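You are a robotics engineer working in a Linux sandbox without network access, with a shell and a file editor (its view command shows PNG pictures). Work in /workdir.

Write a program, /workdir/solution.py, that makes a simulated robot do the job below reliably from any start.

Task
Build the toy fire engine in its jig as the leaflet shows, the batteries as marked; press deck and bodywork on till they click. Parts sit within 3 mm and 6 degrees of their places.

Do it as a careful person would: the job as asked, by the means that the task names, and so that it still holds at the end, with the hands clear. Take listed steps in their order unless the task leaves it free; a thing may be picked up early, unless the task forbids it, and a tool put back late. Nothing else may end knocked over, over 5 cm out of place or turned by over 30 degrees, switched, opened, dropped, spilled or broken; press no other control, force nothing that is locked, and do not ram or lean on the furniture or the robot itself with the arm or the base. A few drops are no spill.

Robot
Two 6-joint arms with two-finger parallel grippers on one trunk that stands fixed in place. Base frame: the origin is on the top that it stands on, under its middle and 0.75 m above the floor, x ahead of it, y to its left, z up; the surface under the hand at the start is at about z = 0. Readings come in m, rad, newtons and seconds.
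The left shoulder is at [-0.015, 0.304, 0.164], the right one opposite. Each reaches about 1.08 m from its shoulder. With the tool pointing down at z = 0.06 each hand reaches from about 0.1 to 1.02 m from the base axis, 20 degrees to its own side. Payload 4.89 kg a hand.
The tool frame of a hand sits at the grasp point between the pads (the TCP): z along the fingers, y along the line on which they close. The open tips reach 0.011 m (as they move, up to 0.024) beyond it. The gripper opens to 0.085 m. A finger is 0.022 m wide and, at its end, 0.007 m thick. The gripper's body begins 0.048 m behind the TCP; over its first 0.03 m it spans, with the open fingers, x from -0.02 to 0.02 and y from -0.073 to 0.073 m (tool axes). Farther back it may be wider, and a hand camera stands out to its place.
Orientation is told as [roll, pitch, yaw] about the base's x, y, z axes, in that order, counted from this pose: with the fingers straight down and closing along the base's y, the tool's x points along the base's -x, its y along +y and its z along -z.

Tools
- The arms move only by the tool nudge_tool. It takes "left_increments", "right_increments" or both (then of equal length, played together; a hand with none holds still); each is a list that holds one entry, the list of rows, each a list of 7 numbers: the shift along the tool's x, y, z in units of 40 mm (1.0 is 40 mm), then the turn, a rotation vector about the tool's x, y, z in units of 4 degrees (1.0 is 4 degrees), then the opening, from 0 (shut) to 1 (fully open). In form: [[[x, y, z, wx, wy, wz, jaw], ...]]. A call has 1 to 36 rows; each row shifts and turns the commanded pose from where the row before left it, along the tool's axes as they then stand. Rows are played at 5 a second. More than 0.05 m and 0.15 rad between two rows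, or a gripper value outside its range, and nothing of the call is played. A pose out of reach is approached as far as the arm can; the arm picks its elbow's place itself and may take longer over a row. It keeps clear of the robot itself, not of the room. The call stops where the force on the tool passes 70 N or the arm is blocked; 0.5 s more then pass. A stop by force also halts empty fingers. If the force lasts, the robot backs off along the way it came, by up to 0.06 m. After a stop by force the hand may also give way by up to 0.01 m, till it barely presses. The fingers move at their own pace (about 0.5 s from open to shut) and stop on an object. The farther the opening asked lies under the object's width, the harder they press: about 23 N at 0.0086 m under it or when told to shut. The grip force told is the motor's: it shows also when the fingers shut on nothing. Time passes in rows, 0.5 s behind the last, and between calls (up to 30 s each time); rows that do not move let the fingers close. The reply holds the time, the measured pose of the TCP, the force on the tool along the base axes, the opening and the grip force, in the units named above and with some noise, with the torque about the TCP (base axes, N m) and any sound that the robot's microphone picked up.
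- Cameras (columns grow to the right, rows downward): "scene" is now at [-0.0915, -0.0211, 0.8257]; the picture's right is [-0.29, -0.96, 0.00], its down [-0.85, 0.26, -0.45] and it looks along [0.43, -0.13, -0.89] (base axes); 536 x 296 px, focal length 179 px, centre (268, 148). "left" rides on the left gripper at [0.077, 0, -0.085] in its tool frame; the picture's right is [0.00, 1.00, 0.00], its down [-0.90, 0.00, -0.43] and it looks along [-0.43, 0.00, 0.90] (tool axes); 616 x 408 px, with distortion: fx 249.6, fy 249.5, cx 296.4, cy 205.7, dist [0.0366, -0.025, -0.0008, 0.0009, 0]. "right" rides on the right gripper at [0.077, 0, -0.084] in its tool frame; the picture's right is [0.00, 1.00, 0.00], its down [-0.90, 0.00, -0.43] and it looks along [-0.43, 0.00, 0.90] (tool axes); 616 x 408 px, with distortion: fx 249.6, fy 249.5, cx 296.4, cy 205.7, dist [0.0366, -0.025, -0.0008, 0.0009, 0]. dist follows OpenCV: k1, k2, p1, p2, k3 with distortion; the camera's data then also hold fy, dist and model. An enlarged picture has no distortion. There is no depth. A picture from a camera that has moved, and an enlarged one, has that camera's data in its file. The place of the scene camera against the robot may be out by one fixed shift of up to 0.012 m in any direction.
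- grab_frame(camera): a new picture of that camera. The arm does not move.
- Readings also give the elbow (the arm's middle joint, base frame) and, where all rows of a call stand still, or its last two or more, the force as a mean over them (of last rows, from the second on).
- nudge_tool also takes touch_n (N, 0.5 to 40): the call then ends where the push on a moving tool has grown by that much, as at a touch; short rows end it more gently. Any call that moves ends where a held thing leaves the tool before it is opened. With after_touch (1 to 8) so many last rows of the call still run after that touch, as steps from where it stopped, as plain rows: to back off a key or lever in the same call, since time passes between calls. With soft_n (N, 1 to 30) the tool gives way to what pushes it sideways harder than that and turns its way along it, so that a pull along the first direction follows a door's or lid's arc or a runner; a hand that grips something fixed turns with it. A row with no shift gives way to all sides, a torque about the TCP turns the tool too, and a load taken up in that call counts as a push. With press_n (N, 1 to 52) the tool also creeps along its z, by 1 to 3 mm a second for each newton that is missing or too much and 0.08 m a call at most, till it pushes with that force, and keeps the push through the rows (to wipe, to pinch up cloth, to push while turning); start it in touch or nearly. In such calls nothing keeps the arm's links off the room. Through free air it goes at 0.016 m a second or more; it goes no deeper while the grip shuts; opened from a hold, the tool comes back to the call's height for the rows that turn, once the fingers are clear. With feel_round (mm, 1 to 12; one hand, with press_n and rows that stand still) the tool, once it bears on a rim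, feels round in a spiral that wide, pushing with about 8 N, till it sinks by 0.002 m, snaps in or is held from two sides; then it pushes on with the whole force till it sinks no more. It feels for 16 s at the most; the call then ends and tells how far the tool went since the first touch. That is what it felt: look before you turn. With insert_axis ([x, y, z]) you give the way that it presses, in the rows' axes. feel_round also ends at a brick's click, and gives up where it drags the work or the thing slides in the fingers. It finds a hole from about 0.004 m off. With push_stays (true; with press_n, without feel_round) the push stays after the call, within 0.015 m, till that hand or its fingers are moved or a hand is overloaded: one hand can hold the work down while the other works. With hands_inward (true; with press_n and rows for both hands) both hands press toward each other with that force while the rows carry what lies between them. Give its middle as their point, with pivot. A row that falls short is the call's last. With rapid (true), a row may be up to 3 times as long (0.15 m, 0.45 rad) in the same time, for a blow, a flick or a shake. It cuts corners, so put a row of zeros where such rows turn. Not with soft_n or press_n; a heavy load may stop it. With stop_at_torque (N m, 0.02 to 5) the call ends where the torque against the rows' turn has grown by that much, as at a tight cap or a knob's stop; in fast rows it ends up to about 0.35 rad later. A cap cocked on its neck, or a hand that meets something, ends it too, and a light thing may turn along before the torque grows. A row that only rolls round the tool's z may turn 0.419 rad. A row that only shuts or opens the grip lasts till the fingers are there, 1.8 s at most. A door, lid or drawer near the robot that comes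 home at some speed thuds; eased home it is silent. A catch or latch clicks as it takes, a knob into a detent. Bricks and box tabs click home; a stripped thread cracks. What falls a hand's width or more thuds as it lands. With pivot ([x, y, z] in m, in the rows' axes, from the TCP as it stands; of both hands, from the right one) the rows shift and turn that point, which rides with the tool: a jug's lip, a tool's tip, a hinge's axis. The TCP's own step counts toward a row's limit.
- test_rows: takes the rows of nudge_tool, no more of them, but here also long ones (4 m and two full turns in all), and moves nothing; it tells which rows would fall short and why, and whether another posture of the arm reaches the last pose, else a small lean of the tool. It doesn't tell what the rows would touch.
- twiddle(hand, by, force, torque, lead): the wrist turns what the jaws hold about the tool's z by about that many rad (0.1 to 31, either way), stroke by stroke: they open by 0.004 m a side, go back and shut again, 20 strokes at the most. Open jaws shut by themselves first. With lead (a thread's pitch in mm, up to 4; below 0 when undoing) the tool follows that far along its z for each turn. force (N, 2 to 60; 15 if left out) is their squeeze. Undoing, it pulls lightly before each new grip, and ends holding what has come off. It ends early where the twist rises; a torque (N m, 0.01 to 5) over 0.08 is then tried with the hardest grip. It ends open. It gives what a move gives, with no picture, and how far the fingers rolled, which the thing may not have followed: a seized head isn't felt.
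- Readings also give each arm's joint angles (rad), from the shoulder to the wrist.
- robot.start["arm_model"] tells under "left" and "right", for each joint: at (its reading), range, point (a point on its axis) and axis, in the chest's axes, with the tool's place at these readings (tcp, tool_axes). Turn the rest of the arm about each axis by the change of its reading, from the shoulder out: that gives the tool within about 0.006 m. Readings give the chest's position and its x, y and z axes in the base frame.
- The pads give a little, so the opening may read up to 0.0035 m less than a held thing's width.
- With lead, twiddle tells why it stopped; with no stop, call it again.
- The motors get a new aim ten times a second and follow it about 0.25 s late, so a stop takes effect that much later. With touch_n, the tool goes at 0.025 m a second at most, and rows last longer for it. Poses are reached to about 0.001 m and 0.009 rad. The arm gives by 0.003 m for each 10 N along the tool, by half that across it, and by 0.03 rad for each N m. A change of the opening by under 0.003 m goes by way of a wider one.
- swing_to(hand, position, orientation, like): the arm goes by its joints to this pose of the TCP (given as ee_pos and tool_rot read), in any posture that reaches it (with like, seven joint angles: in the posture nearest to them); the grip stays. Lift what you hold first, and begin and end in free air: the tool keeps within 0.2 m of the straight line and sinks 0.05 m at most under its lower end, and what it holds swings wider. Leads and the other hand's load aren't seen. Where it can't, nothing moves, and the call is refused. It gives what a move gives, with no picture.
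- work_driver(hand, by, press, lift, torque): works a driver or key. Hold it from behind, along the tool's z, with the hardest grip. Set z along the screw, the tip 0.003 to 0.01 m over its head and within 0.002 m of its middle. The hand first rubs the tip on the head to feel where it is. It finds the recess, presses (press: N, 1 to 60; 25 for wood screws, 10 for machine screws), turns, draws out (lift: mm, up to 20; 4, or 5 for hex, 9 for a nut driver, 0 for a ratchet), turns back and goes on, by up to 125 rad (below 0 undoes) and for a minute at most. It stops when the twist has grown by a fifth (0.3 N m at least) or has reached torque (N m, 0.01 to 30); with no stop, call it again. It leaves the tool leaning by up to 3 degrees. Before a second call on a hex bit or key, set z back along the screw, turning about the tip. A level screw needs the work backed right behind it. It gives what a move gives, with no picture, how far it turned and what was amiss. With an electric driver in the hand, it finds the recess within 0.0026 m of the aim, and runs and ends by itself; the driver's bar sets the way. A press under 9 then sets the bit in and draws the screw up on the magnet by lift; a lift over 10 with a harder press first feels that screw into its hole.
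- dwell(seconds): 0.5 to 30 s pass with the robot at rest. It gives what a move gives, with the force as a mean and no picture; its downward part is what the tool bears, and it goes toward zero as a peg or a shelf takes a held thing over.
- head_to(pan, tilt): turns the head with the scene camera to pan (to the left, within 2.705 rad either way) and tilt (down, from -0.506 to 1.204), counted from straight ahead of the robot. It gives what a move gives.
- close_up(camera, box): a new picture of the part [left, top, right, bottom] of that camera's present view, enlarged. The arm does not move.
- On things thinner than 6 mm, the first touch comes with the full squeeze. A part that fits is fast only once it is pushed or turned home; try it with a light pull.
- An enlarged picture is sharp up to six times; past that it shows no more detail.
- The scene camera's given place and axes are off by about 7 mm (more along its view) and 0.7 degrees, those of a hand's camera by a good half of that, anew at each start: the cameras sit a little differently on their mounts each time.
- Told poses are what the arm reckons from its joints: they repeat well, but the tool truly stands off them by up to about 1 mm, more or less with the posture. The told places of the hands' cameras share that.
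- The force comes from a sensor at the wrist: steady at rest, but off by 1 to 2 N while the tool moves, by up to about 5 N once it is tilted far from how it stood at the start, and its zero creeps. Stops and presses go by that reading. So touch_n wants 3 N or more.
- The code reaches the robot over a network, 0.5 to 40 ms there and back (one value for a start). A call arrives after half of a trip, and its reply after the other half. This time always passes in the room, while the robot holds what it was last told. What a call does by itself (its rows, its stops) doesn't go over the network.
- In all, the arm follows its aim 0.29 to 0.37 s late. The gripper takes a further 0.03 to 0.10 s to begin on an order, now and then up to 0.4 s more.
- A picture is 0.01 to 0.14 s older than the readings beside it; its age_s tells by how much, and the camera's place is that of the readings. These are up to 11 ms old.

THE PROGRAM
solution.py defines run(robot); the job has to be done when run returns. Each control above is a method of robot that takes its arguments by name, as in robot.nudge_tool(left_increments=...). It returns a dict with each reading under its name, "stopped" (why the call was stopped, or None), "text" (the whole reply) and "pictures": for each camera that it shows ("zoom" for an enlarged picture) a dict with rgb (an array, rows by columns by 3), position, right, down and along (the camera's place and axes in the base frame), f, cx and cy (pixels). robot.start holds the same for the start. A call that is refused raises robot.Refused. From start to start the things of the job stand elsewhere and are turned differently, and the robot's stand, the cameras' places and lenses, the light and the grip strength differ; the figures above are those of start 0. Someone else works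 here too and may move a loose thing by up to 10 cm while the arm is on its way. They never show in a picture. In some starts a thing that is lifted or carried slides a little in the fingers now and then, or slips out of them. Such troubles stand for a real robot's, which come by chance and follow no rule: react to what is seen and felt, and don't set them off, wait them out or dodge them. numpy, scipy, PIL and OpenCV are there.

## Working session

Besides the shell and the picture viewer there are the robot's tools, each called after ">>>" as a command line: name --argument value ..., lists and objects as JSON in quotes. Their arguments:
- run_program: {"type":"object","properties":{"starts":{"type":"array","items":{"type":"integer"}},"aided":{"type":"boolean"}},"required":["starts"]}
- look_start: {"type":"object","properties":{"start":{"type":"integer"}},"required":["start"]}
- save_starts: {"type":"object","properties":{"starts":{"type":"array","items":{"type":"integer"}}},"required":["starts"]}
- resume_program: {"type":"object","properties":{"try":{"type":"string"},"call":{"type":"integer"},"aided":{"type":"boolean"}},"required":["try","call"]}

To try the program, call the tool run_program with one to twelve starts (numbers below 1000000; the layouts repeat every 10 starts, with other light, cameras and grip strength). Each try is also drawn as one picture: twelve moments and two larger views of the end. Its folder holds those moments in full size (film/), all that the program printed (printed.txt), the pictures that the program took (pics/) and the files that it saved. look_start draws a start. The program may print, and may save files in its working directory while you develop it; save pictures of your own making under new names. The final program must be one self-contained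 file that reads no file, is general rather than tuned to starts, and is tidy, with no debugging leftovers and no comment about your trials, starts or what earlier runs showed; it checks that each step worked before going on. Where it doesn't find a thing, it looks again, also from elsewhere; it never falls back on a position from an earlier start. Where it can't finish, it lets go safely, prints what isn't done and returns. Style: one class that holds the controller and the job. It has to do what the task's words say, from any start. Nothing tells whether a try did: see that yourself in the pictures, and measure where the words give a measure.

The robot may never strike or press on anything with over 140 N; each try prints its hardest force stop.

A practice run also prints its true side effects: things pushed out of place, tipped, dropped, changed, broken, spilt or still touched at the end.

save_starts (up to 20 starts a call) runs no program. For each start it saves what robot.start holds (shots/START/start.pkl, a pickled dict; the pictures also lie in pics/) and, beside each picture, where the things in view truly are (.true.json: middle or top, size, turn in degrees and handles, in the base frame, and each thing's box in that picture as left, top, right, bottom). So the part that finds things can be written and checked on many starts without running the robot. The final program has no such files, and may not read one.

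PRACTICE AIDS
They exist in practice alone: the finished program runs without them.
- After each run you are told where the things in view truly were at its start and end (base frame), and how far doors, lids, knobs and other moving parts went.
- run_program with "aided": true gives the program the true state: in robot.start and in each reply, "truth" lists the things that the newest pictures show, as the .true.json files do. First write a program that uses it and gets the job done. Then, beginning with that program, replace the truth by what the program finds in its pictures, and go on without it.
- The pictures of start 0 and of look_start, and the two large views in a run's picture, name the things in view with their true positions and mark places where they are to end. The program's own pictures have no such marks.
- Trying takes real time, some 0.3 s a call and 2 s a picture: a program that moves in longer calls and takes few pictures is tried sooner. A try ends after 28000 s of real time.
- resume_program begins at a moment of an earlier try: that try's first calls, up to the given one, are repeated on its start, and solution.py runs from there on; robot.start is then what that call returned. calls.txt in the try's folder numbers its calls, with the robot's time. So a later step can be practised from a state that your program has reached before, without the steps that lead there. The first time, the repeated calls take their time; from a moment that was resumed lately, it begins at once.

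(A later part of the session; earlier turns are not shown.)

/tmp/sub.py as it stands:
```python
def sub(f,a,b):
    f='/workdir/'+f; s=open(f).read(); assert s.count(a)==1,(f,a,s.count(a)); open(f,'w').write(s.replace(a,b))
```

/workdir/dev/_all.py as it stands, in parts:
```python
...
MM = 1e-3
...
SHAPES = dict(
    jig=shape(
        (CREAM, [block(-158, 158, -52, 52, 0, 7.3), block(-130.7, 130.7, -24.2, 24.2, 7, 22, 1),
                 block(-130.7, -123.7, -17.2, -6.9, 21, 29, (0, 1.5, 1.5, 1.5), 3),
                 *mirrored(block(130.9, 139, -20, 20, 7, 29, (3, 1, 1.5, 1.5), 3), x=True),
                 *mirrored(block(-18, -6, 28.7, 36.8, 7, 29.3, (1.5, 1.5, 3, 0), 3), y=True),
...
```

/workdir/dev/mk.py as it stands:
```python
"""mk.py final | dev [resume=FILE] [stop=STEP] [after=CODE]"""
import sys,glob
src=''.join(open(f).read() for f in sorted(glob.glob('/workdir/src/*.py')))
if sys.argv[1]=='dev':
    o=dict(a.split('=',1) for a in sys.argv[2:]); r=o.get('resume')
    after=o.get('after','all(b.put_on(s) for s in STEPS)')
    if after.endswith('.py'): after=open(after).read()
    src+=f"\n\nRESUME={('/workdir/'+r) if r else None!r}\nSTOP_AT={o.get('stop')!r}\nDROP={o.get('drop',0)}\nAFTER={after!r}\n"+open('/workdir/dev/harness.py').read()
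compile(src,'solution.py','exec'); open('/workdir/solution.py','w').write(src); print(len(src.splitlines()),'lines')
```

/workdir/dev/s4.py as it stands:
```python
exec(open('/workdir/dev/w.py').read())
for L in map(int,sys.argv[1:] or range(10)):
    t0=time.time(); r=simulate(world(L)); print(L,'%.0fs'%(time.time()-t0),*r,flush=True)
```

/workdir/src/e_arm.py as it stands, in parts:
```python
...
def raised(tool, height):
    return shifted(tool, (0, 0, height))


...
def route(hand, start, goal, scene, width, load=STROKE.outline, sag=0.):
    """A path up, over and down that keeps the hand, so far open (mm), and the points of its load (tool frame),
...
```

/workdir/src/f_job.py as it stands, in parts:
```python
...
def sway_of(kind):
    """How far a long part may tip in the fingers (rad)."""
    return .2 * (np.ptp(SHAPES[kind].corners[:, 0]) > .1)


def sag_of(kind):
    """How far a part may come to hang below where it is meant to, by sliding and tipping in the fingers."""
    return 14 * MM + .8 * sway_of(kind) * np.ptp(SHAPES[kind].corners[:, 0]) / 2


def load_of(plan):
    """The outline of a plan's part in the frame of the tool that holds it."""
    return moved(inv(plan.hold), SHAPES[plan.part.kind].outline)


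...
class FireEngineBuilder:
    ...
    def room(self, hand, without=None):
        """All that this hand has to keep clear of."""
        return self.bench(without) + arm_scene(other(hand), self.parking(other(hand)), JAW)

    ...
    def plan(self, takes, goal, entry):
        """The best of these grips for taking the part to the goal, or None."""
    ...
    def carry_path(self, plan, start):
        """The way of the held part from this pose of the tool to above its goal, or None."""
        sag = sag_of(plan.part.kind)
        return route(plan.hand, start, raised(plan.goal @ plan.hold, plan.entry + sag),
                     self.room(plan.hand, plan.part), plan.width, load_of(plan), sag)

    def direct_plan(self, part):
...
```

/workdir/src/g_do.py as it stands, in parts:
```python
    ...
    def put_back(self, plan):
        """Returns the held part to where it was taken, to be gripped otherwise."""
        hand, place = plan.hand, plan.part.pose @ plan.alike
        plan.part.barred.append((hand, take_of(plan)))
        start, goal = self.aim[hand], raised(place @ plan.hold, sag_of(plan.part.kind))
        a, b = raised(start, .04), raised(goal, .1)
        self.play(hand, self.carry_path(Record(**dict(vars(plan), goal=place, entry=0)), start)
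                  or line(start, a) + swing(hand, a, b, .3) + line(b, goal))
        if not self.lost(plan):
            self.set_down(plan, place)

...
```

```bash
cd /workdir && export OMP_NUM_THREADS=1 OPENBLAS_NUM_THREADS=1; PYTHONPATH=/tmp python - <<'E'
from sub import sub
sub('src/f_job.py', "return 14 * MM + .8 * sway_of(kind)", "return 14 * MM + 1.5 * sway_of(kind)")
E
(python dev/s4.py 0 1 2 3 4 > /tmp/new_a2.txt &  python dev/s4.py 5 6 7 8 9 > /tmp/new_b2.txt; wait); diff <(cat /tmp/new_a.txt /tmp/new_b.txt | cut -d' ' -f1,3-) <(cat /tmp/new_a2.txt /tmp/new_b2.txt| cut -d' ' -f1,3-); python dev/mk.py dev; df -h /workdir | tail -1
```

```text
8c8
< 7 True [sea>R3.9/20d/g2] [dec>R0.9/10d] cha:R2.7/20d axl:R0.3 axl:R0.3 axl:R0.2 bat:R1.1 [bat>R0.5] bat:R4.9/30d gea:R1.2 dec:R1.6 ree:R0.2 ree:R1.8/10d sea:R0.3 tan:R0.9/10d cab:R0.5 tur:R0.8 lig:R0.3 lad:R3.4/20d
---
> 7 False [cha>L3.3] [sea>R5.4/20d/g2] [dec>none] cha:L7.5/30d axl:L0.4 axl:R1.8 axl:R0.2 bat:R1.1 [bat>R0.5] bat:R4.9/30d gea:R1.4/10d [dec>none] dec:NONE[ 0.09 -0.67] ree:R0.2 ree:R1.8/10d sea:R0.3 tan:R1.3/10d cab:R0.5 tur:R0.8 lig:R0.3 lad:R3.4/20d
2012 lines
/dev/vda        252G  8.3G   73G  11% /
```

```bash
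cd /workdir && export OMP_NUM_THREADS=1 OPENBLAS_NUM_THREADS=1; PYTHONPATH=/tmp python - <<'E'
from sub import sub
sub('src/f_job.py', '''        sag = sag_of(plan.part.kind)
        return route(plan.hand, start, raised(plan.goal @ plan.hold, plan.entry + sag),
                     self.room(plan.hand, plan.part), plan.width, load_of(plan), sag)
''', '''        paths = (route(plan.hand, start, raised(plan.goal @ plan.hold, plan.entry + sag),
                       self.room(plan.hand, plan.part), plan.width, load_of(plan), sag)
                 for sag in sags_of(plan.part.kind))
        return next(filter(None, paths), None)
''')
sub('src/f_job.py', '''def sag_of(kind):
    """How far a part may come to hang below where it is meant to, by sliding and tipping in the fingers."""
    return 14 * MM + 1.5 * sway_of(kind) * np.ptp(SHAPES[kind].corners[:, 0]) / 2
''', '''def sags_of(kind):
    """How far a part may come to hang below where it is meant to, by sliding and tipping in the fingers: at the
    worst, and where there is no room to allow for that."""
    tipped = sway_of(kind) * np.ptp(SHAPES[kind].corners[:, 0]) / 2
    return sorted({14 * MM + share * tipped for share in (1.5, .7)}, reverse=True)
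''')
sub('src/g_do.py', "sag_of(plan.part.kind))", "sags_of(plan.part.kind)[0])")
E
grep -n "sag_of" src/*.py dev/*.py | grep -v _all
(python dev/s4.py 0 1 2 3 4 > /tmp/new_a2.txt &  python dev/s4.py 5 6 7 8 9 > /tmp/new_b2.txt; wait); diff <(cat /tmp/new_a.txt /tmp/new_b.txt | cut -d' ' -f1,3-) <(cat /tmp/new_a2.txt /tmp/new_b2.txt| cut -d' ' -f1,3-); cut -d' ' -f2 /tmp/new_?2.txt | tr '\n' ' '; python dev/mk.py dev; awk 'length>120{print FILENAME": "FNR}' src/*.py
```

```text
7s 12s 7s 19s 5s 6s 21s 13s 9s 5s 2015 lines
```

```bash
cd /workdir && ls -t dev/*.py | head -30 | tr '\n' ' '; for f in dev/s5.py dev/s6.py dev/s7.py dev/s8.py; do echo "--- $f"; cat $f | cut -c1-220 | head -24; done
```

```text
dev/_all.py dev/harness.py dev/f2.py dev/pk.py dev/s8.py dev/w.py dev/r4.py dev/s7.py dev/s6.py dev/f1.py dev/mk.py dev/r3.py dev/r2.py dev/r1.py dev/reach.py dev/j1.py dev/b1.py dev/ba.py dev/e1.py dev/photo.py dev/env.py dev/show.py dev/s4.py dev/top.py dev/s5.py dev/s3.py dev/s2.py dev/s1.py dev/t4.py dev/t6.py --- dev/s5.py
exec(open('/workdir/dev/w.py').read())
from collections import Counter
for a in sys.argv[1:]:
    L,k=a.split(':'); b,st,part=world(int(L),k); seat=b.seat_of(st); C=Counter()
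    label={id(s):n for n,s in SHAPES.items()}|{id(MAST):'mast',id(FOOT):'foot',id(b.fixed):'fixed',id(SHOULDER):'osh',id(UPPER_ARM):'oup',id(FOREARM):'ofore'}
    def worst(tool,w,h,room): return min([(round(shaft_gap(tool,w,h,[r])/MM,1),label.get(id(r[0]),'hand')) for r in room])
    for hand,(al,c),g in itertools.product(SIDE,ALIKE.get(k,[(flat(),0)]),GRIPS[k]):
        hold=hold_of(g); take=part.pose@al@hold; put=seat@hold; room=b.room(hand,part); ww=g.width+7
        if not arm_allows(hand,[take]): C[hand[0]+' take ik']+=1; continue
        if not arm_allows(hand,[take,raised(take,.07)],gripper(round(ww)).outline): C[hand[0]+' take self']+=1; continue
        o=shaft_gap(take,ww,.03,[(SHAPES[k],part.pose)])
        if o<.002: C[hand[0]+' own']+=1; continue
        w=min(worst(take,ww,.07,room),worst(take,g.width,.03,room))
        if w[0]<1.2: C[hand[0]+' take '+w[1]]+=1; continue
        tag=f'{hand[0]} lean{np.degrees(g.lean):.0f} '
        if not arm_allows(hand,[put,raised(put,.04)]): C[tag+'put ik']+=1; continue
        w=worst(put,g.width+5,.04,room)
        if w[0]<.4: C[tag+'put '+str(w)]+=1; continue
        pts=np.concatenate([gripper(round(g.width)).outline,moved(inv(hold),SHAPES[k].outline)])
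        if not arm_allows(hand,[take,put],pts): C[tag+'load self']+=1; continue
        C[tag+('ok' if route(hand,take,raised(put,st.entry+HOVER),pts,room,.035) else 'route')]+=1
    print(a,dict(C),flush=True)
print(len(gripper(56).outline))
--- dev/s6.py
exec(open('/workdir/dev/w.py').read())
import collections
def why_pick(b,pl):
    take,room=take_of(pl),b.room(pl.hand,pl.part); tools=[take,backed(take,pl.rise)]
    if not arm_allows(pl.hand,tools,pl.opening): return 'self'
    if not limbs_clear(pl.hand,tools,room): return 'limbs'
    if shaft_gap(take,pl.opening,.03,[(SHAPES[pl.part.kind],pl.part.pose)])<2*MM: return 'own'
    return 'ok' if b.pick_room(pl) else 'tight'
def why_put(b,pl,goal,entry):
    put,room,load=goal@pl.hold,b.room(pl.hand,pl.part),load_of(pl)
    if not arm_allows(pl.hand,[put,raised(put,entry+.03)]): return 'reach'
    if not arm_allows(pl.hand,[put],pl.width+RELEASE,load): return 'self'
    if not limbs_clear(pl.hand,[put],room): return 'limbs'
    if not shaft_gap(put,pl.width+RELEASE,entry+.03,room)>.4*MM: return 'tight'
    return 'ok' if b.carry_path(pl,take_of(pl),goal,entry) else 'route'
def explain(b,part,step):
    C=collections.Counter()
    for pl in b.takes(part,GRIPS[part.kind]+SPARE_GRIPS[part.kind]):
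        if pl.opening-pl.width>10: continue
        C[pl.hand,round(np.degrees(np.arccos(min(1,-take_of(pl)[2,2])))),why_pick(b,pl),why_put(b,pl,b.seat_of(step),step.entry)]+=1
    for k in sorted(C): print(k,C[k])
if __name__=='__main__' and len(sys.argv)>2:
    b=world(int(sys.argv[1])); st=[s for s in STEPS if s.name==sys.argv[2]][0]; b=b.at_turn(st); print('jig',b.jig[:2,3])
    for p in b.loose:
--- dev/s7.py
exec(open('/workdir/dev/s6.py').read().split("if __name__")[0])
def margins(hand,tool,width):
    tools=np.array([tool]); arm=posture(hand,tools)
    shoulder, points = arm.top + arm.inward, gripper(round(width)).outline[::7]
    own=[(base_of(hand)[None], arm.top), (arm.top, shoulder), (shoulder, arm.elbow + arm.inward)]
    P=swept(tools,points).reshape(1,-1,3); cam=swept(tools,CAMERA[None,:3,3]).reshape(1,-1,3)
    return dict(span=arm.span[0].round(3),roll=arm.roll[0].round(2),own=[to_segment(P,*l).min().round(3) for l in own],mast=to_segment(P,*MAST_AXIS).min().round(3),cam=to_segment(cam,arm.elbow,arm.wrist).min().round(3))
b=world(7); st=[s for s in STEPS if s.name=='right battery'][0]; b=b.at_turn(st); goal=b.seat_of(st)
for g in grips(14,5.3,xs=(0,3,-3),lean=30):
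    put=goal@g.hold
    print(np.round(g.hold[0,3]/MM),np.round(put[:3,2],2),round(np.degrees(yaw_of(put))),margins('right',put,19),round(shaft_gap(put,19,.04,b.room('right'))/MM,1)) if put[1,2]<.01 else 0
print()
b=world(3); st=[s for s in STEPS if s.name=='seat'][0]; b=b.at_turn(st); p=[p for p in b.loose if p.kind=='seat'][0]
for pl in b.takes(p,GRIPS['seat']):
    if pl.opening-pl.width<10 and why_pick(b,pl)=='ok':
        t=take_of(pl); print(pl.hand,np.round(t[:3,2],2),round(np.degrees(yaw_of(t))),[margins(pl.hand,raised(t,h),pl.width) for h in (0,.07)], gap(moved(raised(t,.07),gripper(pl.width).outline),b.room(pl.hand,p),.02))
--- dev/s8.py
exec(open('/workdir/dev/w.py').read())
rng=np.random.default_rng(int(sys.argv[1]))
for kind in sys.argv[2:] or list(PINCHES):
    out=[]
    for w in (1,2,4):
        L=rng.integers(10); st=[s for s in STEPS if s.kind==kind][0]; b=world(L).at_turn(st); p=b.lying(kind)[0]; S=SHAPES[kind]
        spots=b.free_spots(p); sp=spots[rng.integers(len(spots)//2)]
        W=flat(yaw=rng.uniform(0,7))@WAYS_UP[w] if kind in('reel','turntable') or w==1 else WAYS_UP[w]
        W=sp@W@pose(-middle_of(S,flat())); p.pose=tidied(kind,raised(W,-moved(W,S.corners)[:,2].min()))
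        t0=time.time(); pl=b.relay_plan(p,st) if fallen_over(p) else 0
        out.append(f"w{w}L{L}:"+('-' if pl==0 else f"NONE{np.round(sp[:2,3],2)}" if pl is None else f"{tag(pl)} w{pl.width:.0f} put{np.degrees(np.arccos(-(pl.goal@pl.hold)[2,2])):.0f} tilt{np.degrees(norm(turn_of(pl.lie)
    print(kind,' | '.join(out),flush=True)
```

>>> run_program --starts '[140,141,142,143,144,145,146,147,148,149]' --aided true

```text
start 140: the program ran to its end; ended at 663 s after 455 calls; force stops 0; side effects: none; picture: runs/027_start140/film.png
truly, at the start (base frame, m): chassis middle [0.155, 0.008, 0.015], turned 69.0 degrees; wheel axle middle [0.243, 0.228, 0.022], turned -3.0 degrees; wheel axle middle [0.35, 0.201, 0.022], turned -94.0 degrees; wheel axle middle [0.387, -0.299, 0.022], turned 50.0 degrees; drive gearbox middle [0.09, -0.241, 0.011], turned -31.0 degrees; penlight battery middle [0.447, -0.113, 0.012], turned 1.0 degrees; penlight battery middle [0.449, -0.159, 0.012], turned 1.0 degrees; bench seat middle [0.425, -0.448, 0.017], turned 2.0 degrees; hose reel middle [0.466, -0.288, 0.01], turned -73.0 degrees; hose reel middle [0.283, -0.052, 0.01], turned 94.0 degrees; deck middle [0.154, -0.565, 0.018], turned -4.0 degrees; cab middle [0.395, -0.755, 0.029], turned 7.0 degrees; light bar middle [0.515, -0.542, 0.008], turned -149.0 degrees; tank body middle [0.365, -0.592, 0.029], turned 88.0 degrees; turntable middle [0.456, -0.381, 0.012], turned -90.0 degrees; ladder middle [0.45, -0.59, 0.006], turned -98.0 degrees
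truly, at the end (base frame, m): chassis middle [0.275, -0.279, 0.037], turned -90.0 degrees; wheel axle middle [0.274, -0.379, 0.034], turned -90.0 degrees; wheel axle middle [0.275, -0.238, 0.034], turned -90.0 degrees; wheel axle middle [0.275, -0.165, 0.034], turned 90.0 degrees; penlight battery middle [0.289, -0.202, 0.033], turned -90.0 degrees; penlight battery middle [0.261, -0.202, 0.033], turned 90.0 degrees; bench seat middle [0.274, -0.368, 0.076], turned -91.0 degrees; hose reel middle [0.261, -0.168, 0.062], turned -45.0 degrees; hose reel middle [0.29, -0.169, 0.062], turned 63.0 degrees; deck middle [0.275, -0.282, 0.049], turned -90.0 degrees; cab middle [0.274, -0.379, 0.081], turned -90.0 degrees; light bar middle [0.274, -0.392, 0.112], turned -90.0 degrees; tank body middle [0.275, -0.273, 0.081], turned -90.0 degrees; turntable middle [0.275, -0.223, 0.108], turned -90.0 degrees; ladder middle [0.275, -0.291, 0.116], turned -90.0 degrees; carton of ladders middle [0.65, -0.72, 0.055], turned -92.0 degrees
found deck 47 (62.9,-598.4,0.0 y-3.1) up [0.0, 0.0, 1.0] err [0.0, -0.0, 0.0] yaw -3.0 tilt 0
pick failed deck 56
slid chassis 80 [-0.8, 0.0, -2.9] [-0.0, -1.0, 0.0]
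slid front axle 146 [0.2, 0.2, -7.0] [0.4, -0.0, 0.0]
slid right reel 302 [0.1, 0.1, -5.0] [0.0, 0.0, -0.0]
slid ladder 436 [-0.7, 0.0, -3.5] [-0.0, 3.3, -0.0]
pressed ladder True 1 -> 0 453
The fire engine is built.
calls 455 t 662.9 wall 724

start 141: the program ran to its end; ended at 658 s after 476 calls; force stops 0; side effects: none; picture: runs/027_start141/film.png
truly, at the start (base frame, m): chassis middle [0.243, 0.03, 0.015], turned -92.0 degrees; wheel axle middle [0.407, 0.214, 0.022], turned 132.0 degrees; wheel axle middle [0.065, -0.119, 0.022], turned 117.0 degrees; wheel axle middle [0.164, -0.221, 0.022], turned -177.0 degrees; drive gearbox middle [0.365, -0.238, 0.011], turned -97.0 degrees; penlight battery middle [0.439, -0.085, 0.012], turned 2.0 degrees; penlight battery middle [0.441, -0.131, 0.012], turned 2.0 degrees; bench seat middle [0.164, -0.115, 0.017], turned -45.0 degrees; hose reel middle [0.321, -0.098, 0.01], turned -9.0 degrees; hose reel middle [0.342, -0.382, 0.01], turned 64.0 degrees; deck middle [0.171, -0.688, 0.018], turned -48.0 degrees; cab middle [0.353, -0.702, 0.029], turned 52.0 degrees; light bar middle [0.104, -0.288, 0.008], turned 31.0 degrees; tank body middle [0.365, -0.492, 0.029], turned 92.0 degrees; turntable middle [0.404, -0.345, 0.012], turned 131.0 degrees; ladder middle [0.48, -0.621, 0.006], turned -68.0 degrees
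truly, at the end (base frame, m): chassis middle [0.274, -0.28, 0.037], turned -90.0 degrees; wheel axle middle [0.275, -0.238, 0.034], turned 90.0 degrees; wheel axle middle [0.274, -0.165, 0.034], turned 90.0 degrees; wheel axle middle [0.275, -0.38, 0.034], turned 90.0 degrees; drive gearbox middle [0.275, -0.309, 0.037], turned -90.0 degrees; penlight battery middle [0.261, -0.202, 0.033], turned 90.0 degrees; penlight battery middle [0.289, -0.202, 0.033], turned -90.0 degrees; hose reel middle [0.26, -0.169, 0.062], turned -70.0 degrees; hose reel middle [0.289, -0.169, 0.062], turned 65.0 degrees; deck middle [0.274, -0.283, 0.049], turned -90.0 degrees; cab middle [0.274, -0.379, 0.081], turned -90.0 degrees; light bar middle [0.274, -0.392, 0.112], turned -90.0 degrees; tank body middle [0.274, -0.273, 0.081], turned -90.0 degrees; turntable middle [0.275, -0.223, 0.108], turned -91.0 degrees; ladder middle [0.274, -0.291, 0.116], turned -91.0 degrees; carton of ladders middle [0.65, -0.72, 0.055], turned -92.0 degrees
pick failed battery 196
check failed gearbox 253
pressed gearbox True 0 -> 0 259
pressed gearbox True 0 -> 0 265
pressed ladder True 1 -> 0 474
The fire engine is built.
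calls 476 t 657.8 wall 720

start 142: the program ran to its end; ended at 551 s after 403 calls; force stops 0; side effects: none; picture: runs/027_start142/film.png
truly, at the start (base frame, m): chassis middle [0.112, -0.178, 0.015], turned 42.0 degrees; wheel axle middle [0.372, -0.437, 0.022], turned -143.0 degrees; wheel axle middle [0.153, -0.598, 0.022], turned 172.0 degrees; wheel axle middle [0.486, -0.217, 0.022], turned -164.0 degrees; drive gearbox middle [0.419, -0.566, 0.011], turned 105.0 degrees; penlight battery middle [0.468, -0.415, 0.012], turned -8.0 degrees; penlight battery middle [0.462, -0.461, 0.012], turned -8.0 degrees; hose reel middle [0.454, -0.314, 0.01], turned -12.0 degrees; hose reel middle [0.487, -0.838, 0.01], turned 109.0 degrees; deck middle [0.107, -0.958, 0.018], turned 85.0 degrees; cab middle [0.352, -0.983, 0.029], turned -103.0 degrees; light bar middle [0.489, -0.621, 0.008], turned 113.0 degrees; tank body middle [0.274, -0.823, 0.029], turned -123.0 degrees; turntable middle [0.353, -0.685, 0.012], turned 16.0 degrees; ladder middle [0.414, -0.833, 0.006], turned -97.0 degrees; carton of wheels middle [0.64, -0.16, 0.075], turned -89.0 degrees
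truly, at the end (base frame, m): chassis middle [0.275, -0.58, 0.037], turned -90.0 degrees; wheel axle middle [0.275, -0.538, 0.034], turned 90.0 degrees; wheel axle middle [0.275, -0.68, 0.034], turned -90.0 degrees; wheel axle middle [0.276, -0.466, 0.034], turned 90.0 degrees; penlight battery middle [0.29, -0.504, 0.033], turned -90.0 degrees; penlight battery middle [0.262, -0.504, 0.033], turned 90.0 degrees; bench seat middle [0.275, -0.668, 0.076], turned -90.0 degrees; hose reel middle [0.29, -0.47, 0.062], turned -44.0 degrees; hose reel middle [0.26, -0.469, 0.062], turned 138.0 degrees; deck middle [0.275, -0.583, 0.049], turned -90.0 degrees; cab middle [0.275, -0.679, 0.081], turned -90.0 degrees; light bar middle [0.275, -0.692, 0.112], turned 90.0 degrees; tank body middle [0.275, -0.573, 0.081], turned -90.0 degrees; turntable middle [0.275, -0.523, 0.108], turned -90.0 degrees; ladder middle [0.276, -0.591, 0.116], turned -89.0 degrees; leaflet middle [0.629, -0.58, 0.133], turned -90.0 degrees
slid chassis 46 [0.3, -0.1, -4.8] [0.0, -4.0, 0.1]
slid middle axle 90 [-0.1, -0.1, -3.4] [0.1, 0.0, -0.1]
slid right battery 160 [0.1, -0.0, -3.0] [-0.0, -0.0, 0.1]
slid left reel 228 [0.1, 0.1, -2.1] [0.0, -0.0, -0.0]
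pressed ladder True 1 -> 0 401
The fire engine is built.
calls 403 t 550.6 wall 626

start 143: the program ran to its end; ended at 769 s after 495 calls; force stops 0; side effects: none; picture: runs/027_start143/film.png
truly, at the start (base frame, m): chassis middle [0.262, 0.386, 0.015], turned -82.0 degrees; wheel axle middle [0.509, 0.48, 0.022], turned 18.0 degrees; wheel axle middle [0.041, 0.25, 0.022], turned -146.0 degrees; wheel axle middle [0.061, 0.125, 0.022], turned 77.0 degrees; drive gearbox middle [0.376, 0.102, 0.011], turned -89.0 degrees; penlight battery middle [0.463, 0.204, 0.012], turned 8.0 degrees; penlight battery middle [0.47, 0.158, 0.012], turned 8.0 degrees; bench seat middle [0.085, 0.026, 0.017], turned -8.0 degrees; hose reel middle [0.555, 0.275, 0.01], turned 172.0 degrees; hose reel middle [0.521, -0.338, 0.01], turned 98.0 degrees; deck middle [0.223, -0.346, 0.018], turned -106.0 degrees; cab middle [0.479, -0.456, 0.029], turned -49.0 degrees; light bar middle [0.29, -0.167, 0.008], turned -95.0 degrees; tank body middle [0.428, -0.225, 0.029], turned -79.0 degrees; turntable middle [0.192, -0.033, 0.012], turned -40.0 degrees; ladder middle [0.42, -0.1, 0.006], turned -169.0 degrees
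truly, at the end (base frame, m): chassis middle [0.276, 0.021, 0.037], turned -90.0 degrees; wheel axle middle [0.276, 0.063, 0.034], turned -90.0 degrees; wheel axle middle [0.276, -0.079, 0.034], turned -90.0 degrees; wheel axle middle [0.276, 0.135, 0.034], turned 90.0 degrees; drive gearbox middle [0.276, -0.008, 0.037], turned -90.0 degrees; penlight battery middle [0.29, 0.099, 0.033], turned -90.0 degrees; penlight battery middle [0.262, 0.098, 0.033], turned 90.0 degrees; bench seat middle [0.276, -0.067, 0.076], turned -90.0 degrees; hose reel middle [0.261, 0.132, 0.062], turned -8.0 degrees; hose reel middle [0.29, 0.132, 0.062], turned 67.0 degrees; deck middle [0.276, 0.018, 0.049], turned -90.0 degrees; cab middle [0.275, -0.078, 0.081], turned -90.0 degrees; light bar middle [0.275, -0.091, 0.112], turned -90.0 degrees; tank body middle [0.276, 0.028, 0.081], turned -90.0 degrees; turntable middle [0.276, 0.078, 0.108], turned -91.0 degrees; ladder middle [0.275, 0.01, 0.116], turned -90.0 degrees
slid rear axle 101 [3.9, 0.7, 0.0] [-0.0, -0.1, 0.0]
pick failed axle 119
slid middle axle 130 [-0.4, 0.4, 0.0] [-0.0, 0.0, 0.0]
slid left battery 177 [-0.4, 0.3, 0.0] [0.0, 0.0, 0.0]
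slid deck 243 [-1.5, 1.0, -0.0] [0.0, -0.2, -0.0]
pick failed reel 265
found reel 279 (541.8,-289.7,0.1 y91.6) up [-0.0, -0.0, 1.0] err [-1.0, 1.0, 0.0] yaw 99.0 tilt 0
pick failed reel 290
pick failed reel 298
pick failed seat 347
pick failed seat 347
slid tank 384 [0.2, 0.3, 0.0] [-0.0, 0.1, -0.0]
pressed ladder True 1 -> 0 493
The fire engine is built.
calls 495 t 769.3 wall 899

start 144: the program ran to its end; ended at 689 s after 470 calls; force stops 0; side effects: none; picture: runs/027_start144/film.png
truly, at the start (base frame, m): chassis middle [0.179, 0.112, 0.015], turned 78.0 degrees; wheel axle middle [0.259, 0.176, 0.022], turned -12.0 degrees; wheel axle middle [0.453, 0.227, 0.022], turned -55.0 degrees; wheel axle middle [0.374, -0.092, 0.022], turned 177.0 degrees; drive gearbox middle [0.16, -0.119, 0.011], turned 85.0 degrees; penlight battery middle [0.46, -0.107, 0.012], turned -6.0 degrees; penlight battery middle [0.455, -0.153, 0.012], turned -6.0 degrees; bench seat middle [0.468, -0.616, 0.017], turned 167.0 degrees; hose reel middle [0.21, -0.262, 0.01], turned -176.0 degrees; hose reel middle [0.46, 0.018, 0.01], turned 165.0 degrees; deck middle [0.354, -0.63, 0.018], turned -84.0 degrees; cab middle [0.413, -0.356, 0.029], turned 37.0 degrees; light bar middle [0.384, -0.273, 0.008], turned -99.0 degrees; tank body middle [0.086, -0.622, 0.029], turned 111.0 degrees; turntable middle [0.446, -0.713, 0.012], turned -110.0 degrees; ladder middle [0.488, -0.383, 0.006], turned -90.0 degrees
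truly, at the end (base frame, m): chassis middle [0.275, -0.281, 0.037], turned -90.0 degrees; wheel axle middle [0.275, -0.239, 0.034], turned -89.0 degrees; wheel axle middle [0.275, -0.167, 0.034], turned -89.0 degrees; wheel axle middle [0.276, -0.38, 0.034], turned 91.0 degrees; drive gearbox middle [0.276, -0.31, 0.037], turned -90.0 degrees; penlight battery middle [0.262, -0.204, 0.033], turned 90.0 degrees; bench seat middle [0.276, -0.369, 0.076], turned -90.0 degrees; hose reel middle [0.26, -0.17, 0.062], turned -175.0 degrees; hose reel middle [0.289, -0.169, 0.062], turned 136.0 degrees; deck middle [0.275, -0.284, 0.049], turned -89.0 degrees; cab middle [0.276, -0.38, 0.081], turned -90.0 degrees; light bar middle [0.276, -0.393, 0.112], turned -89.0 degrees; tank body middle [0.275, -0.274, 0.081], turned -90.0 degrees; turntable middle [0.275, -0.224, 0.108], turned -89.0 degrees; ladder middle [0.276, -0.292, 0.116], turned -89.0 degrees; carton of ladders middle [0.65, -0.72, 0.055], turned -92.0 degrees
put back axle 83
slid left reel 256 [0.3, 0.2, -3.6] [0.0, 0.1, 0.0]
found tank 340 (36.4,-617.1,0.0 y107.6) up [0.0, 0.0, 1.0] err [1.0, 0.0, -0.0] yaw 107.0 tilt 0
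pick failed tank 349
pressed ladder True 1 -> 0 468
The fire engine is built.
calls 470 t 689.0 wall 780

start 145: the program ran to its end; ended at 604 s after 428 calls; force stops 0; side effects: none; picture: runs/027_start145/film.png
truly, at the start (base frame, m): chassis middle [0.21, 0.343, 0.015], turned 70.0 degrees; wheel axle middle [0.343, 0.608, 0.024], turned -149.0 degrees; wheel axle middle [0.461, 0.58, 0.022], turned -89.0 degrees; wheel axle middle [0.404, 0.414, 0.024], turned 6.0 degrees; drive gearbox middle [0.349, 0.257, 0.011], turned 109.0 degrees; penlight battery middle [0.433, 0.257, 0.012], turned -5.0 degrees; penlight battery middle [0.429, 0.211, 0.012], turned -5.0 degrees; bench seat middle [0.381, 0.087, 0.017], turned 38.0 degrees; hose reel middle [0.434, 0.013, 0.01], turned -74.0 degrees; hose reel middle [0.202, -0.033, 0.01], turned -51.0 degrees; deck middle [0.129, -0.143, 0.018], turned -93.0 degrees; cab middle [0.293, -0.369, 0.029], turned -83.0 degrees; light bar middle [0.188, 0.176, 0.008], turned 83.0 degrees; tank body middle [0.289, -0.166, 0.029], turned -118.0 degrees; turntable middle [0.51, -0.176, 0.012], turned 180.0 degrees; ladder middle [0.41, -0.137, 0.006], turned -72.0 degrees
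truly, at the end (base frame, m): chassis middle [0.276, 0.119, 0.037], turned -90.0 degrees; wheel axle middle [0.276, 0.161, 0.034], turned 90.0 degrees; wheel axle middle [0.276, 0.02, 0.034], turned 90.0 degrees; wheel axle middle [0.276, 0.233, 0.034], turned 90.0 degrees; drive gearbox middle [0.276, 0.09, 0.037], turned -90.0 degrees; penlight battery middle [0.291, 0.197, 0.033], turned -90.0 degrees; penlight battery middle [0.262, 0.197, 0.033], turned 90.0 degrees; bench seat middle [0.276, 0.031, 0.076], turned -91.0 degrees; hose reel middle [0.29, 0.23, 0.062], turned -44.0 degrees; hose reel middle [0.261, 0.23, 0.062], turned -51.0 degrees; deck middle [0.276, 0.116, 0.049], turned -90.0 degrees; cab middle [0.276, 0.02, 0.081], turned -89.0 degrees; light bar middle [0.276, 0.007, 0.112], turned 90.0 degrees; tank body middle [0.276, 0.126, 0.081], turned -90.0 degrees; turntable middle [0.276, 0.176, 0.108], turned -88.0 degrees; ladder middle [0.279, 0.109, 0.116], turned -88.0 degrees
pick failed seat 283
check failed ladder 420
pressed ladder True 1 -> 0 426
The fire engine is built.
calls 428 t 603.6 wall 686

start 146: the program ran to its end; ended at 667 s after 467 calls; force stops 0; side effects: none; picture: runs/027_start146/film.png
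truly, at the start (base frame, m): chassis middle [0.164, -0.119, 0.015], turned 68.0 degrees; wheel axle middle [0.488, 0.113, 0.022], turned 67.0 degrees; wheel axle middle [0.22, 0.107, 0.022], turned 79.0 degrees; wheel axle middle [0.461, -0.002, 0.022], turned 170.0 degrees; drive gearbox middle [0.355, -0.168, 0.011], turned -82.0 degrees; penlight battery middle [0.467, -0.139, 0.012], turned -3.0 degrees; penlight battery middle [0.465, -0.185, 0.012], turned -3.0 degrees; bench seat middle [0.459, -0.37, 0.017], turned -60.0 degrees; hose reel middle [0.4, -0.331, 0.01], turned -103.0 degrees; hose reel middle [0.342, -0.305, 0.01], turned -19.0 degrees; deck middle [0.251, -0.614, 0.018], turned 86.0 degrees; cab middle [0.148, -0.607, 0.029], turned 67.0 degrees; light bar middle [0.48, -0.46, 0.008], turned -131.0 degrees; tank body middle [0.381, -0.585, 0.029], turned 47.0 degrees; turntable middle [0.408, -0.459, 0.012], turned 139.0 degrees; ladder middle [0.191, -0.378, 0.006], turned 84.0 degrees
truly, at the end (base frame, m): chassis middle [0.275, -0.279, 0.037], turned -90.0 degrees; wheel axle middle [0.274, -0.166, 0.034], turned 90.0 degrees; wheel axle middle [0.274, -0.237, 0.034], turned 90.0 degrees; wheel axle middle [0.275, -0.379, 0.034], turned 90.0 degrees; drive gearbox middle [0.275, -0.309, 0.037], turned -90.0 degrees; penlight battery middle [0.289, -0.201, 0.033], turned -90.0 degrees; penlight battery middle [0.26, -0.202, 0.033], turned 90.0 degrees; bench seat middle [0.275, -0.368, 0.076], turned -90.0 degrees; hose reel middle [0.289, -0.168, 0.062], turned -73.0 degrees; hose reel middle [0.259, -0.168, 0.062], turned -19.0 degrees; deck middle [0.275, -0.282, 0.049], turned -90.0 degrees; cab middle [0.275, -0.378, 0.081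], turned -90.0 degrees; light bar middle [0.275, -0.391, 0.112], turned -90.0 degrees; tank body middle [0.275, -0.272, 0.081], turned -90.0 degrees; turntable middle [0.275, -0.222, 0.108], turned -90.0 degrees; ladder middle [0.274, -0.29, 0.116], turned -90.0 degrees
pick failed battery 165
pick failed gearbox 210
found gearbox 222 (389.4,-250.0,0.0 y-78.8) up [0.0, -0.0, 1.0] err [1.0, 0.0, 0.0] yaw -79.0 tilt 0
pick failed gearbox 231
pressed ladder True 1 -> 0 465
The fire engine is built.
calls 467 t 667.0 wall 822

start 147: the program ran to its end; ended at 763 s after 490 calls; force stops 0; side effects: none; picture: runs/027_start147/film.png
truly, at the start (base frame, m): chassis middle [0.136, -0.215, 0.015], turned -11.0 degrees; wheel axle middle [0.201, -0.012, 0.022], turned 58.0 degrees; wheel axle middle [0.438, -0.011, 0.022], turned -118.0 degrees; wheel axle middle [0.349, -0.255, 0.024], turned -5.0 degrees; drive gearbox middle [0.478, -0.157, 0.011], turned 119.0 degrees; penlight battery middle [0.43, -0.41, 0.012], turned 24.0 degrees; penlight battery middle [0.448, -0.452, 0.012], turned 24.0 degrees; bench seat middle [0.204, -0.525, 0.017], turned -10.0 degrees; hose reel middle [0.518, -0.729, 0.01], turned 25.0 degrees; hose reel middle [0.208, -0.703, 0.01], turned 167.0 degrees; deck middle [0.092, -0.666, 0.018], turned 103.0 degrees; cab middle [0.395, -0.604, 0.029], turned -176.0 degrees; light bar middle [0.414, -0.331, 0.008], turned -78.0 degrees; tank body middle [0.359, -0.746, 0.029], turned -61.0 degrees; turntable middle [0.46, -0.747, 0.012], turned 69.0 degrees; ladder middle [0.277, -0.912, 0.006], turned -22.0 degrees
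truly, at the end (base frame, m): chassis middle [0.274, -0.481, 0.037], turned -90.0 degrees; wheel axle middle [0.274, -0.439, 0.034], turned -90.0 degrees; wheel axle middle [0.274, -0.581, 0.034], turned 90.0 degrees; wheel axle middle [0.274, -0.366, 0.034], turned -90.0 degrees; drive gearbox middle [0.274, -0.509, 0.037], turned -90.0 degrees; penlight battery middle [0.289, -0.403, 0.033], turned -90.0 degrees; penlight battery middle [0.26, -0.403, 0.033], turned 90.0 degrees; hose reel middle [0.26, -0.37, 0.062], turned 174.0 degrees; hose reel middle [0.289, -0.37, 0.062], turned -133.0 degrees; deck middle [0.274, -0.484, 0.049], turned -90.0 degrees; cab middle [0.274, -0.58, 0.081], turned -90.0 degrees; light bar middle [0.274, -0.593, 0.112], turned -89.0 degrees; tank body middle [0.274, -0.474, 0.081], turned -90.0 degrees; turntable middle [0.274, -0.424, 0.108], turned -90.0 degrees; ladder middle [0.274, -0.492, 0.116], turned -90.0 degrees; leaflet middle [0.607, -0.473, 0.133], turned -92.0 degrees
carry failed gearbox 239 
364 the right upper arm leant on something, up to 15 N
put back tank 365
366 the right upper arm leant on something, up to 16 N
pressed ladder True 1 -> 0 488
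The fire engine is built.
calls 490 t 763.3 wall 882

start 148: the program ran to its end; ended at 962 s after 571 calls; force stops 0; side effects: none; picture: runs/027_start148/film.png
truly, at the start (base frame, m): chassis middle [0.165, 0.004, 0.015], turned 82.0 degrees; wheel axle middle [0.232, 0.224, 0.022], turned -89.0 degrees; wheel axle middle [0.313, -0.027, 0.024], turned 160.0 degrees; wheel axle middle [0.491, 0.124, 0.022], turned -141.0 degrees; drive gearbox middle [0.368, -0.178, 0.011], turned -76.0 degrees; penlight battery middle [0.47, -0.147, 0.012], turned 12.0 degrees; penlight battery middle [0.48, -0.192, 0.012], turned 12.0 degrees; bench seat middle [0.196, -0.243, 0.017], turned 90.0 degrees; hose reel middle [0.43, -0.33, 0.01], turned -117.0 degrees; hose reel middle [0.404, -0.084, 0.01], turned -11.0 degrees; deck middle [0.147, -0.622, 0.018], turned 134.0 degrees; light bar middle [0.355, -0.293, 0.008], turned -44.0 degrees; tank body middle [0.522, -0.508, 0.029], turned 2.0 degrees; turntable middle [0.381, -0.407, 0.012], turned 173.0 degrees; ladder middle [0.113, -0.272, 0.006], turned 112.0 degrees; leaflet middle [0.624, -0.21, 0.133], turned -91.0 degrees
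truly, at the end (base frame, m): chassis middle [0.276, -0.28, 0.037], turned -90.0 degrees; wheel axle middle [0.276, -0.166, 0.034], turned -90.0 degrees; wheel axle middle [0.276, -0.38, 0.034], turned 91.0 degrees; wheel axle middle [0.276, -0.238, 0.034], turned -90.0 degrees; drive gearbox middle [0.276, -0.309, 0.037], turned -90.0 degrees; penlight battery middle [0.291, -0.202, 0.033], turned -90.0 degrees; penlight battery middle [0.262, -0.202, 0.033], turned 90.0 degrees; bench seat middle [0.276, -0.368, 0.076], turned -90.0 degrees; hose reel middle [0.29, -0.169, 0.062], turned -86.0 degrees; hose reel middle [0.261, -0.169, 0.062], turned -11.0 degrees; deck middle [0.276, -0.283, 0.049], turned -90.0 degrees; cab middle [0.276, -0.379, 0.081], turned -90.0 degrees; light bar middle [0.276, -0.392, 0.112], turned -90.0 degrees; tank body middle [0.276, -0.273, 0.081], turned -90.0 degrees; turntable middle [0.276, -0.223, 0.108], turned -89.0 degrees; ladder middle [0.277, -0.291, 0.116], turned -89.0 degrees
pick failed ladder 53
pick failed ladder 57
found ladder 72 (112.5,-271.8,0.0 y112.5) up [0.0, 0.0, 1.0] err [1.0, -0.0, -0.0] yaw 112.0 tilt 0
pick failed ladder 81
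pick failed battery 193
pick failed battery 196
slid left battery 220 [-0.1, 0.0, 0.0] [0.0, 0.0, 0.0]
put back deck 300
put back deck 315
put back deck 330
found deck 347 (155.0,-643.9,0.0 y137.3) up [0.0, 0.0, 1.0] err [-1.0, -0.0, 0.0] yaw 137.0 tilt 0
pick failed deck 356
slid deck 367 [-1.6, -0.1, -0.0] [0.0, -0.1, -0.0]
pressed ladder True 1 -> 0 569
The fire engine is built.
calls 571 t 962.2 wall 1100

start 149: the program ran to its end; ended at 714 s after 469 calls; force stops 0; side effects: none; picture: runs/027_start149/film.png
truly, at the start (base frame, m): chassis middle [0.097, -0.224, 0.015], turned -150.0 degrees; wheel axle middle [0.309, -0.107, 0.022], turned 96.0 degrees; wheel axle middle [0.47, -0.197, 0.022], turned 60.0 degrees; wheel axle middle [0.23, -0.313, 0.022], turned -40.0 degrees; drive gearbox middle [0.386, -0.518, 0.011], turned -101.0 degrees; penlight battery middle [0.472, -0.393, 0.012], turned 3.0 degrees; penlight battery middle [0.475, -0.439, 0.012], turned 3.0 degrees; bench seat middle [0.511, -0.29, 0.017], turned 159.0 degrees; hose reel middle [0.149, -0.598, 0.01], turned -118.0 degrees; hose reel middle [0.345, -0.709, 0.01], turned -9.0 degrees; deck middle [0.255, -0.876, 0.018], turned -89.0 degrees; cab middle [0.447, -0.997, 0.029], turned 155.0 degrees; tank body middle [0.344, -0.863, 0.029], turned -90.0 degrees; turntable middle [0.479, -0.593, 0.012], turned -69.0 degrees; ladder middle [0.483, -0.866, 0.006], turned -145.0 degrees; carton of wheels middle [0.64, -0.16, 0.075], turned -89.0 degrees
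truly, at the end (base frame, m): chassis middle [0.275, -0.58, 0.037], turned -90.0 degrees; wheel axle middle [0.275, -0.539, 0.034], turned -90.0 degrees; wheel axle middle [0.276, -0.466, 0.034], turned -90.0 degrees; wheel axle middle [0.274, -0.68, 0.034], turned -90.0 degrees; drive gearbox middle [0.274, -0.61, 0.037], turned -91.0 degrees; penlight battery middle [0.289, -0.503, 0.033], turned -90.0 degrees; penlight battery middle [0.261, -0.503, 0.033], turned 90.0 degrees; bench seat middle [0.274, -0.669, 0.076], turned -90.0 degrees; hose reel middle [0.261, -0.47, 0.062], turned -58.0 degrees; hose reel middle [0.289, -0.469, 0.062], turned -9.0 degrees; deck middle [0.275, -0.583, 0.049], turned -90.0 degrees; cab middle [0.274, -0.679, 0.081], turned -90.0 degrees; light bar middle [0.274, -0.692, 0.112], turned -90.0 degrees; tank body middle [0.275, -0.573, 0.081], turned -90.0 degrees; turntable middle [0.275, -0.523, 0.108], turned -90.0 degrees; ladder middle [0.274, -0.591, 0.116], turned -91.0 degrees
pick failed chassis 49
found chassis 63 (163.0,-244.6,0.0 y-152.0) up [-0.0, 0.0, 1.0] err [-0.0, 1.0, 0.0] yaw -152.0 tilt 0
pick failed chassis 72
slid gearbox 236 [-0.2, -0.3, -2.3] [0.0, 0.3, -0.0]
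check failed gearbox 247
pressed gearbox True 0 -> 0 253
pressed gearbox True 0 -> 0 259
slid cab 383 [0.4, -0.1, -4.2] [0.0, 0.0, -0.0]
pressed ladder True 1 -> 0 467
The fire engine is built.
calls 469 t 713.8 wall 808
```

```bash
cd /workdir; awk '/^== turntable/,0' runs/027_start145/log.txt | grep "rec.*turntable\|fit\|TRUE\|PICK\|SET" | grep -v "lightbar" | cut -c1-150; echo; grep -h "TRUE \(loose\|held\|seated\) turntable" runs/027*/log.txt | awk '{printf "%s %s | ", $2,$8} NR%3==0{print ""}'; grep -h "fit [0-9]* [0-9]* turntable" runs/027*/log.txt | cut -c1-100
```

```text
  PICK turntable left cost 1.3 lean 10 room 6.0 at (510.4,-177.3,0.0 y-178.5) goal (275.6,176.1,96.0 y-90.2) tilt 0 w 38
   rec 355 turntable (510.4,-177.3,0.0 y-178.5) -> (510.2,-176.4,0.5 y178.5) q 0.50
   TRUE loose turntable [0.3, -0.4, -0.5] yaw 1.5 tilt 0
   fit 363 turntable d [-0.3, -0.3, 0.0] [-0.0, -0.0, 0.0] q 0.49
   fit 363 turntable d [-0.1, -0.4, -0.2] [0.0, -0.0, 1.4] q 0.50
   fit 363 engine d [-0.6, -0.1, -0.1] [-0.0, -0.0, 0.3] q 0.65
   TRUE held turntable [0.1, -0.1, 0.5] yaw 2.1 tilt 1
  SET turntable True [0.5, 0.2, -0.2] calls 5
   fit 373 engine d [0.4, 0.0, -0.1] [-0.0, -0.0, 0.2] q 0.58
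   fit 376 engine d [0.4, 1.0, -0.3] [-0.0, 0.0, 0.2] q 0.51
   fit 373 376 turntable d [0.1, 0.2, 0.6] [-0.3, -0.4, 1.4] q 0.56
   TRUE seated turntable [-1.1, 0.3, 0.0] yaw 1.2 tilt 0
   fit 387 engine d [-0.4, 0.3, -0.3] [0.0, -0.0, 0.2] q 0.49
   fit 395 engine d [0.0, 0.4, 0.1] [0.0, -0.0, 0.2] q 0.49
   fit 398 engine d [-0.0, -0.4, -0.3] [-0.0, 0.0, 0.3] q 0.47
  PICK ladder left cost 0.2 lean 0 room 6.0 at (410.3,-137.7,0.4 y-71.6) goal (276.7,107.9,110.0 y-89.2) tilt 0 w 26
   TRUE loose ladder [-0.4, -0.2, -1.0] yaw -0.2 tilt 0
   fit 409 ladder d [-0.4, 0.4, -0.0] [-0.0, -0.3, -0.0] q 0.58
   fit 409 ladder d [0.1, 0.4, -0.7] [0.0, -0.7, -0.1] q 0.58
   fit 409 ladder d [-0.2, 0.4, -0.3] [0.0, -0.4, -0.2] q 0.59
   fit 409 ladder d [0.1, 0.4, 0.1] [0.0, 0.8, -0.2] q 0.36
   fit 409 engine d [0.5, 0.6, -0.0] [-0.0, -0.0, 0.1] q 0.52
   TRUE held ladder [-1.1, 0.4, -0.3] yaw 0.3 tilt 0
  SET ladder True [0.2, -0.2, 2.1] calls 3
   fit 417 engine d [0.8, 0.6, 0.2] [-0.0, -0.0, 0.1] q 0.60
   fit 420 engine d [-0.3, 0.3, -0.1] [-0.0, -0.0, 0.0] q 0.42
   fit 417 420 ladder d [-0.3, 1.7, 1.4] [-0.0, -0.3, 1.4] q 0.69
   fit 417 420 ladder d [-0.2, 1.1, 1.1] [0.0, -0.2, 1.4] q 0.54
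   fit 417 420 ladder d [-0.2, 1.4, 1.2] [-0.0, -0.3, 1.4] q 0.58
   fit 417 420 ladder d [-0.3, 2.0, 1.4] [0.0, -0.3, 1.4] q 0.59
   fit 417 420 ladder d [-0.3, 2.3, 1.5] [-0.1, -0.4, 1.3] q 0.57
   TRUE seated ladder [-1.0, 2.4, 1.9] yaw 1.2 tilt 0

loose 0.4 | held 0.4 | seated 0.1 | 
loose -0.6 | held -0.7 | seated 0.1 | 
loose 0.2 | held -0.1 | seated -0.3 | 
loose -1.7 | held -1.4 | seated -0.6 | 
loose -0.0 | held -0.3 | seated 0.3 | 
loose 1.5 | held 2.1 | seated 1.2 | 
loose -0.3 | held -0.1 | seated -0.3 | 
loose -0.2 | held -0.7 | seated 0.5 | 
loose -0.4 | held -0.3 | seated 0.2 | 
loose -0.3 | held -0.2 | seated -0.8 | 
   fit 400 403 turntable d [-0.2, 0.2, 0.4] [-0.5, 0.0, 0.3] q 0.56
   fit 421 424 turntable d [0.2, -0.1, 0.3] [1.1, -0.0, -0.9] q 0.55
   fit 348 351 turntable d [-0.8, -0.1, 0.9] [-0.0, -1.4, 0.7] q 0.55
   fit 440 443 turntable d [0.1, 0.1, 0.6] [-0.3, 0.0, -0.7] q 0.59
   fit 415 418 turntable d [-0.1, -0.2, 0.2] [-0.3, 0.1, 0.3] q 0.57
   fit 373 376 turntable d [0.1, 0.2, 0.6] [-0.3, -0.4, 1.4] q 0.56
   fit 411 414 turntable d [0.1, 0.1, -0.0] [-0.9, -0.5, 0.3] q 0.56
   fit 434 437 turntable d [0.0, -0.2, 0.0] [-0.9, 0.1, -0.2] q 0.53
   fit 515 518 turntable d [0.1, -0.1, 0.1] [-0.8, 0.1, 0.5] q 0.54
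   fit 414 417 turntable d [-0.0, -0.1, 0.6] [0.2, -0.0, -0.2] q 0.62
```

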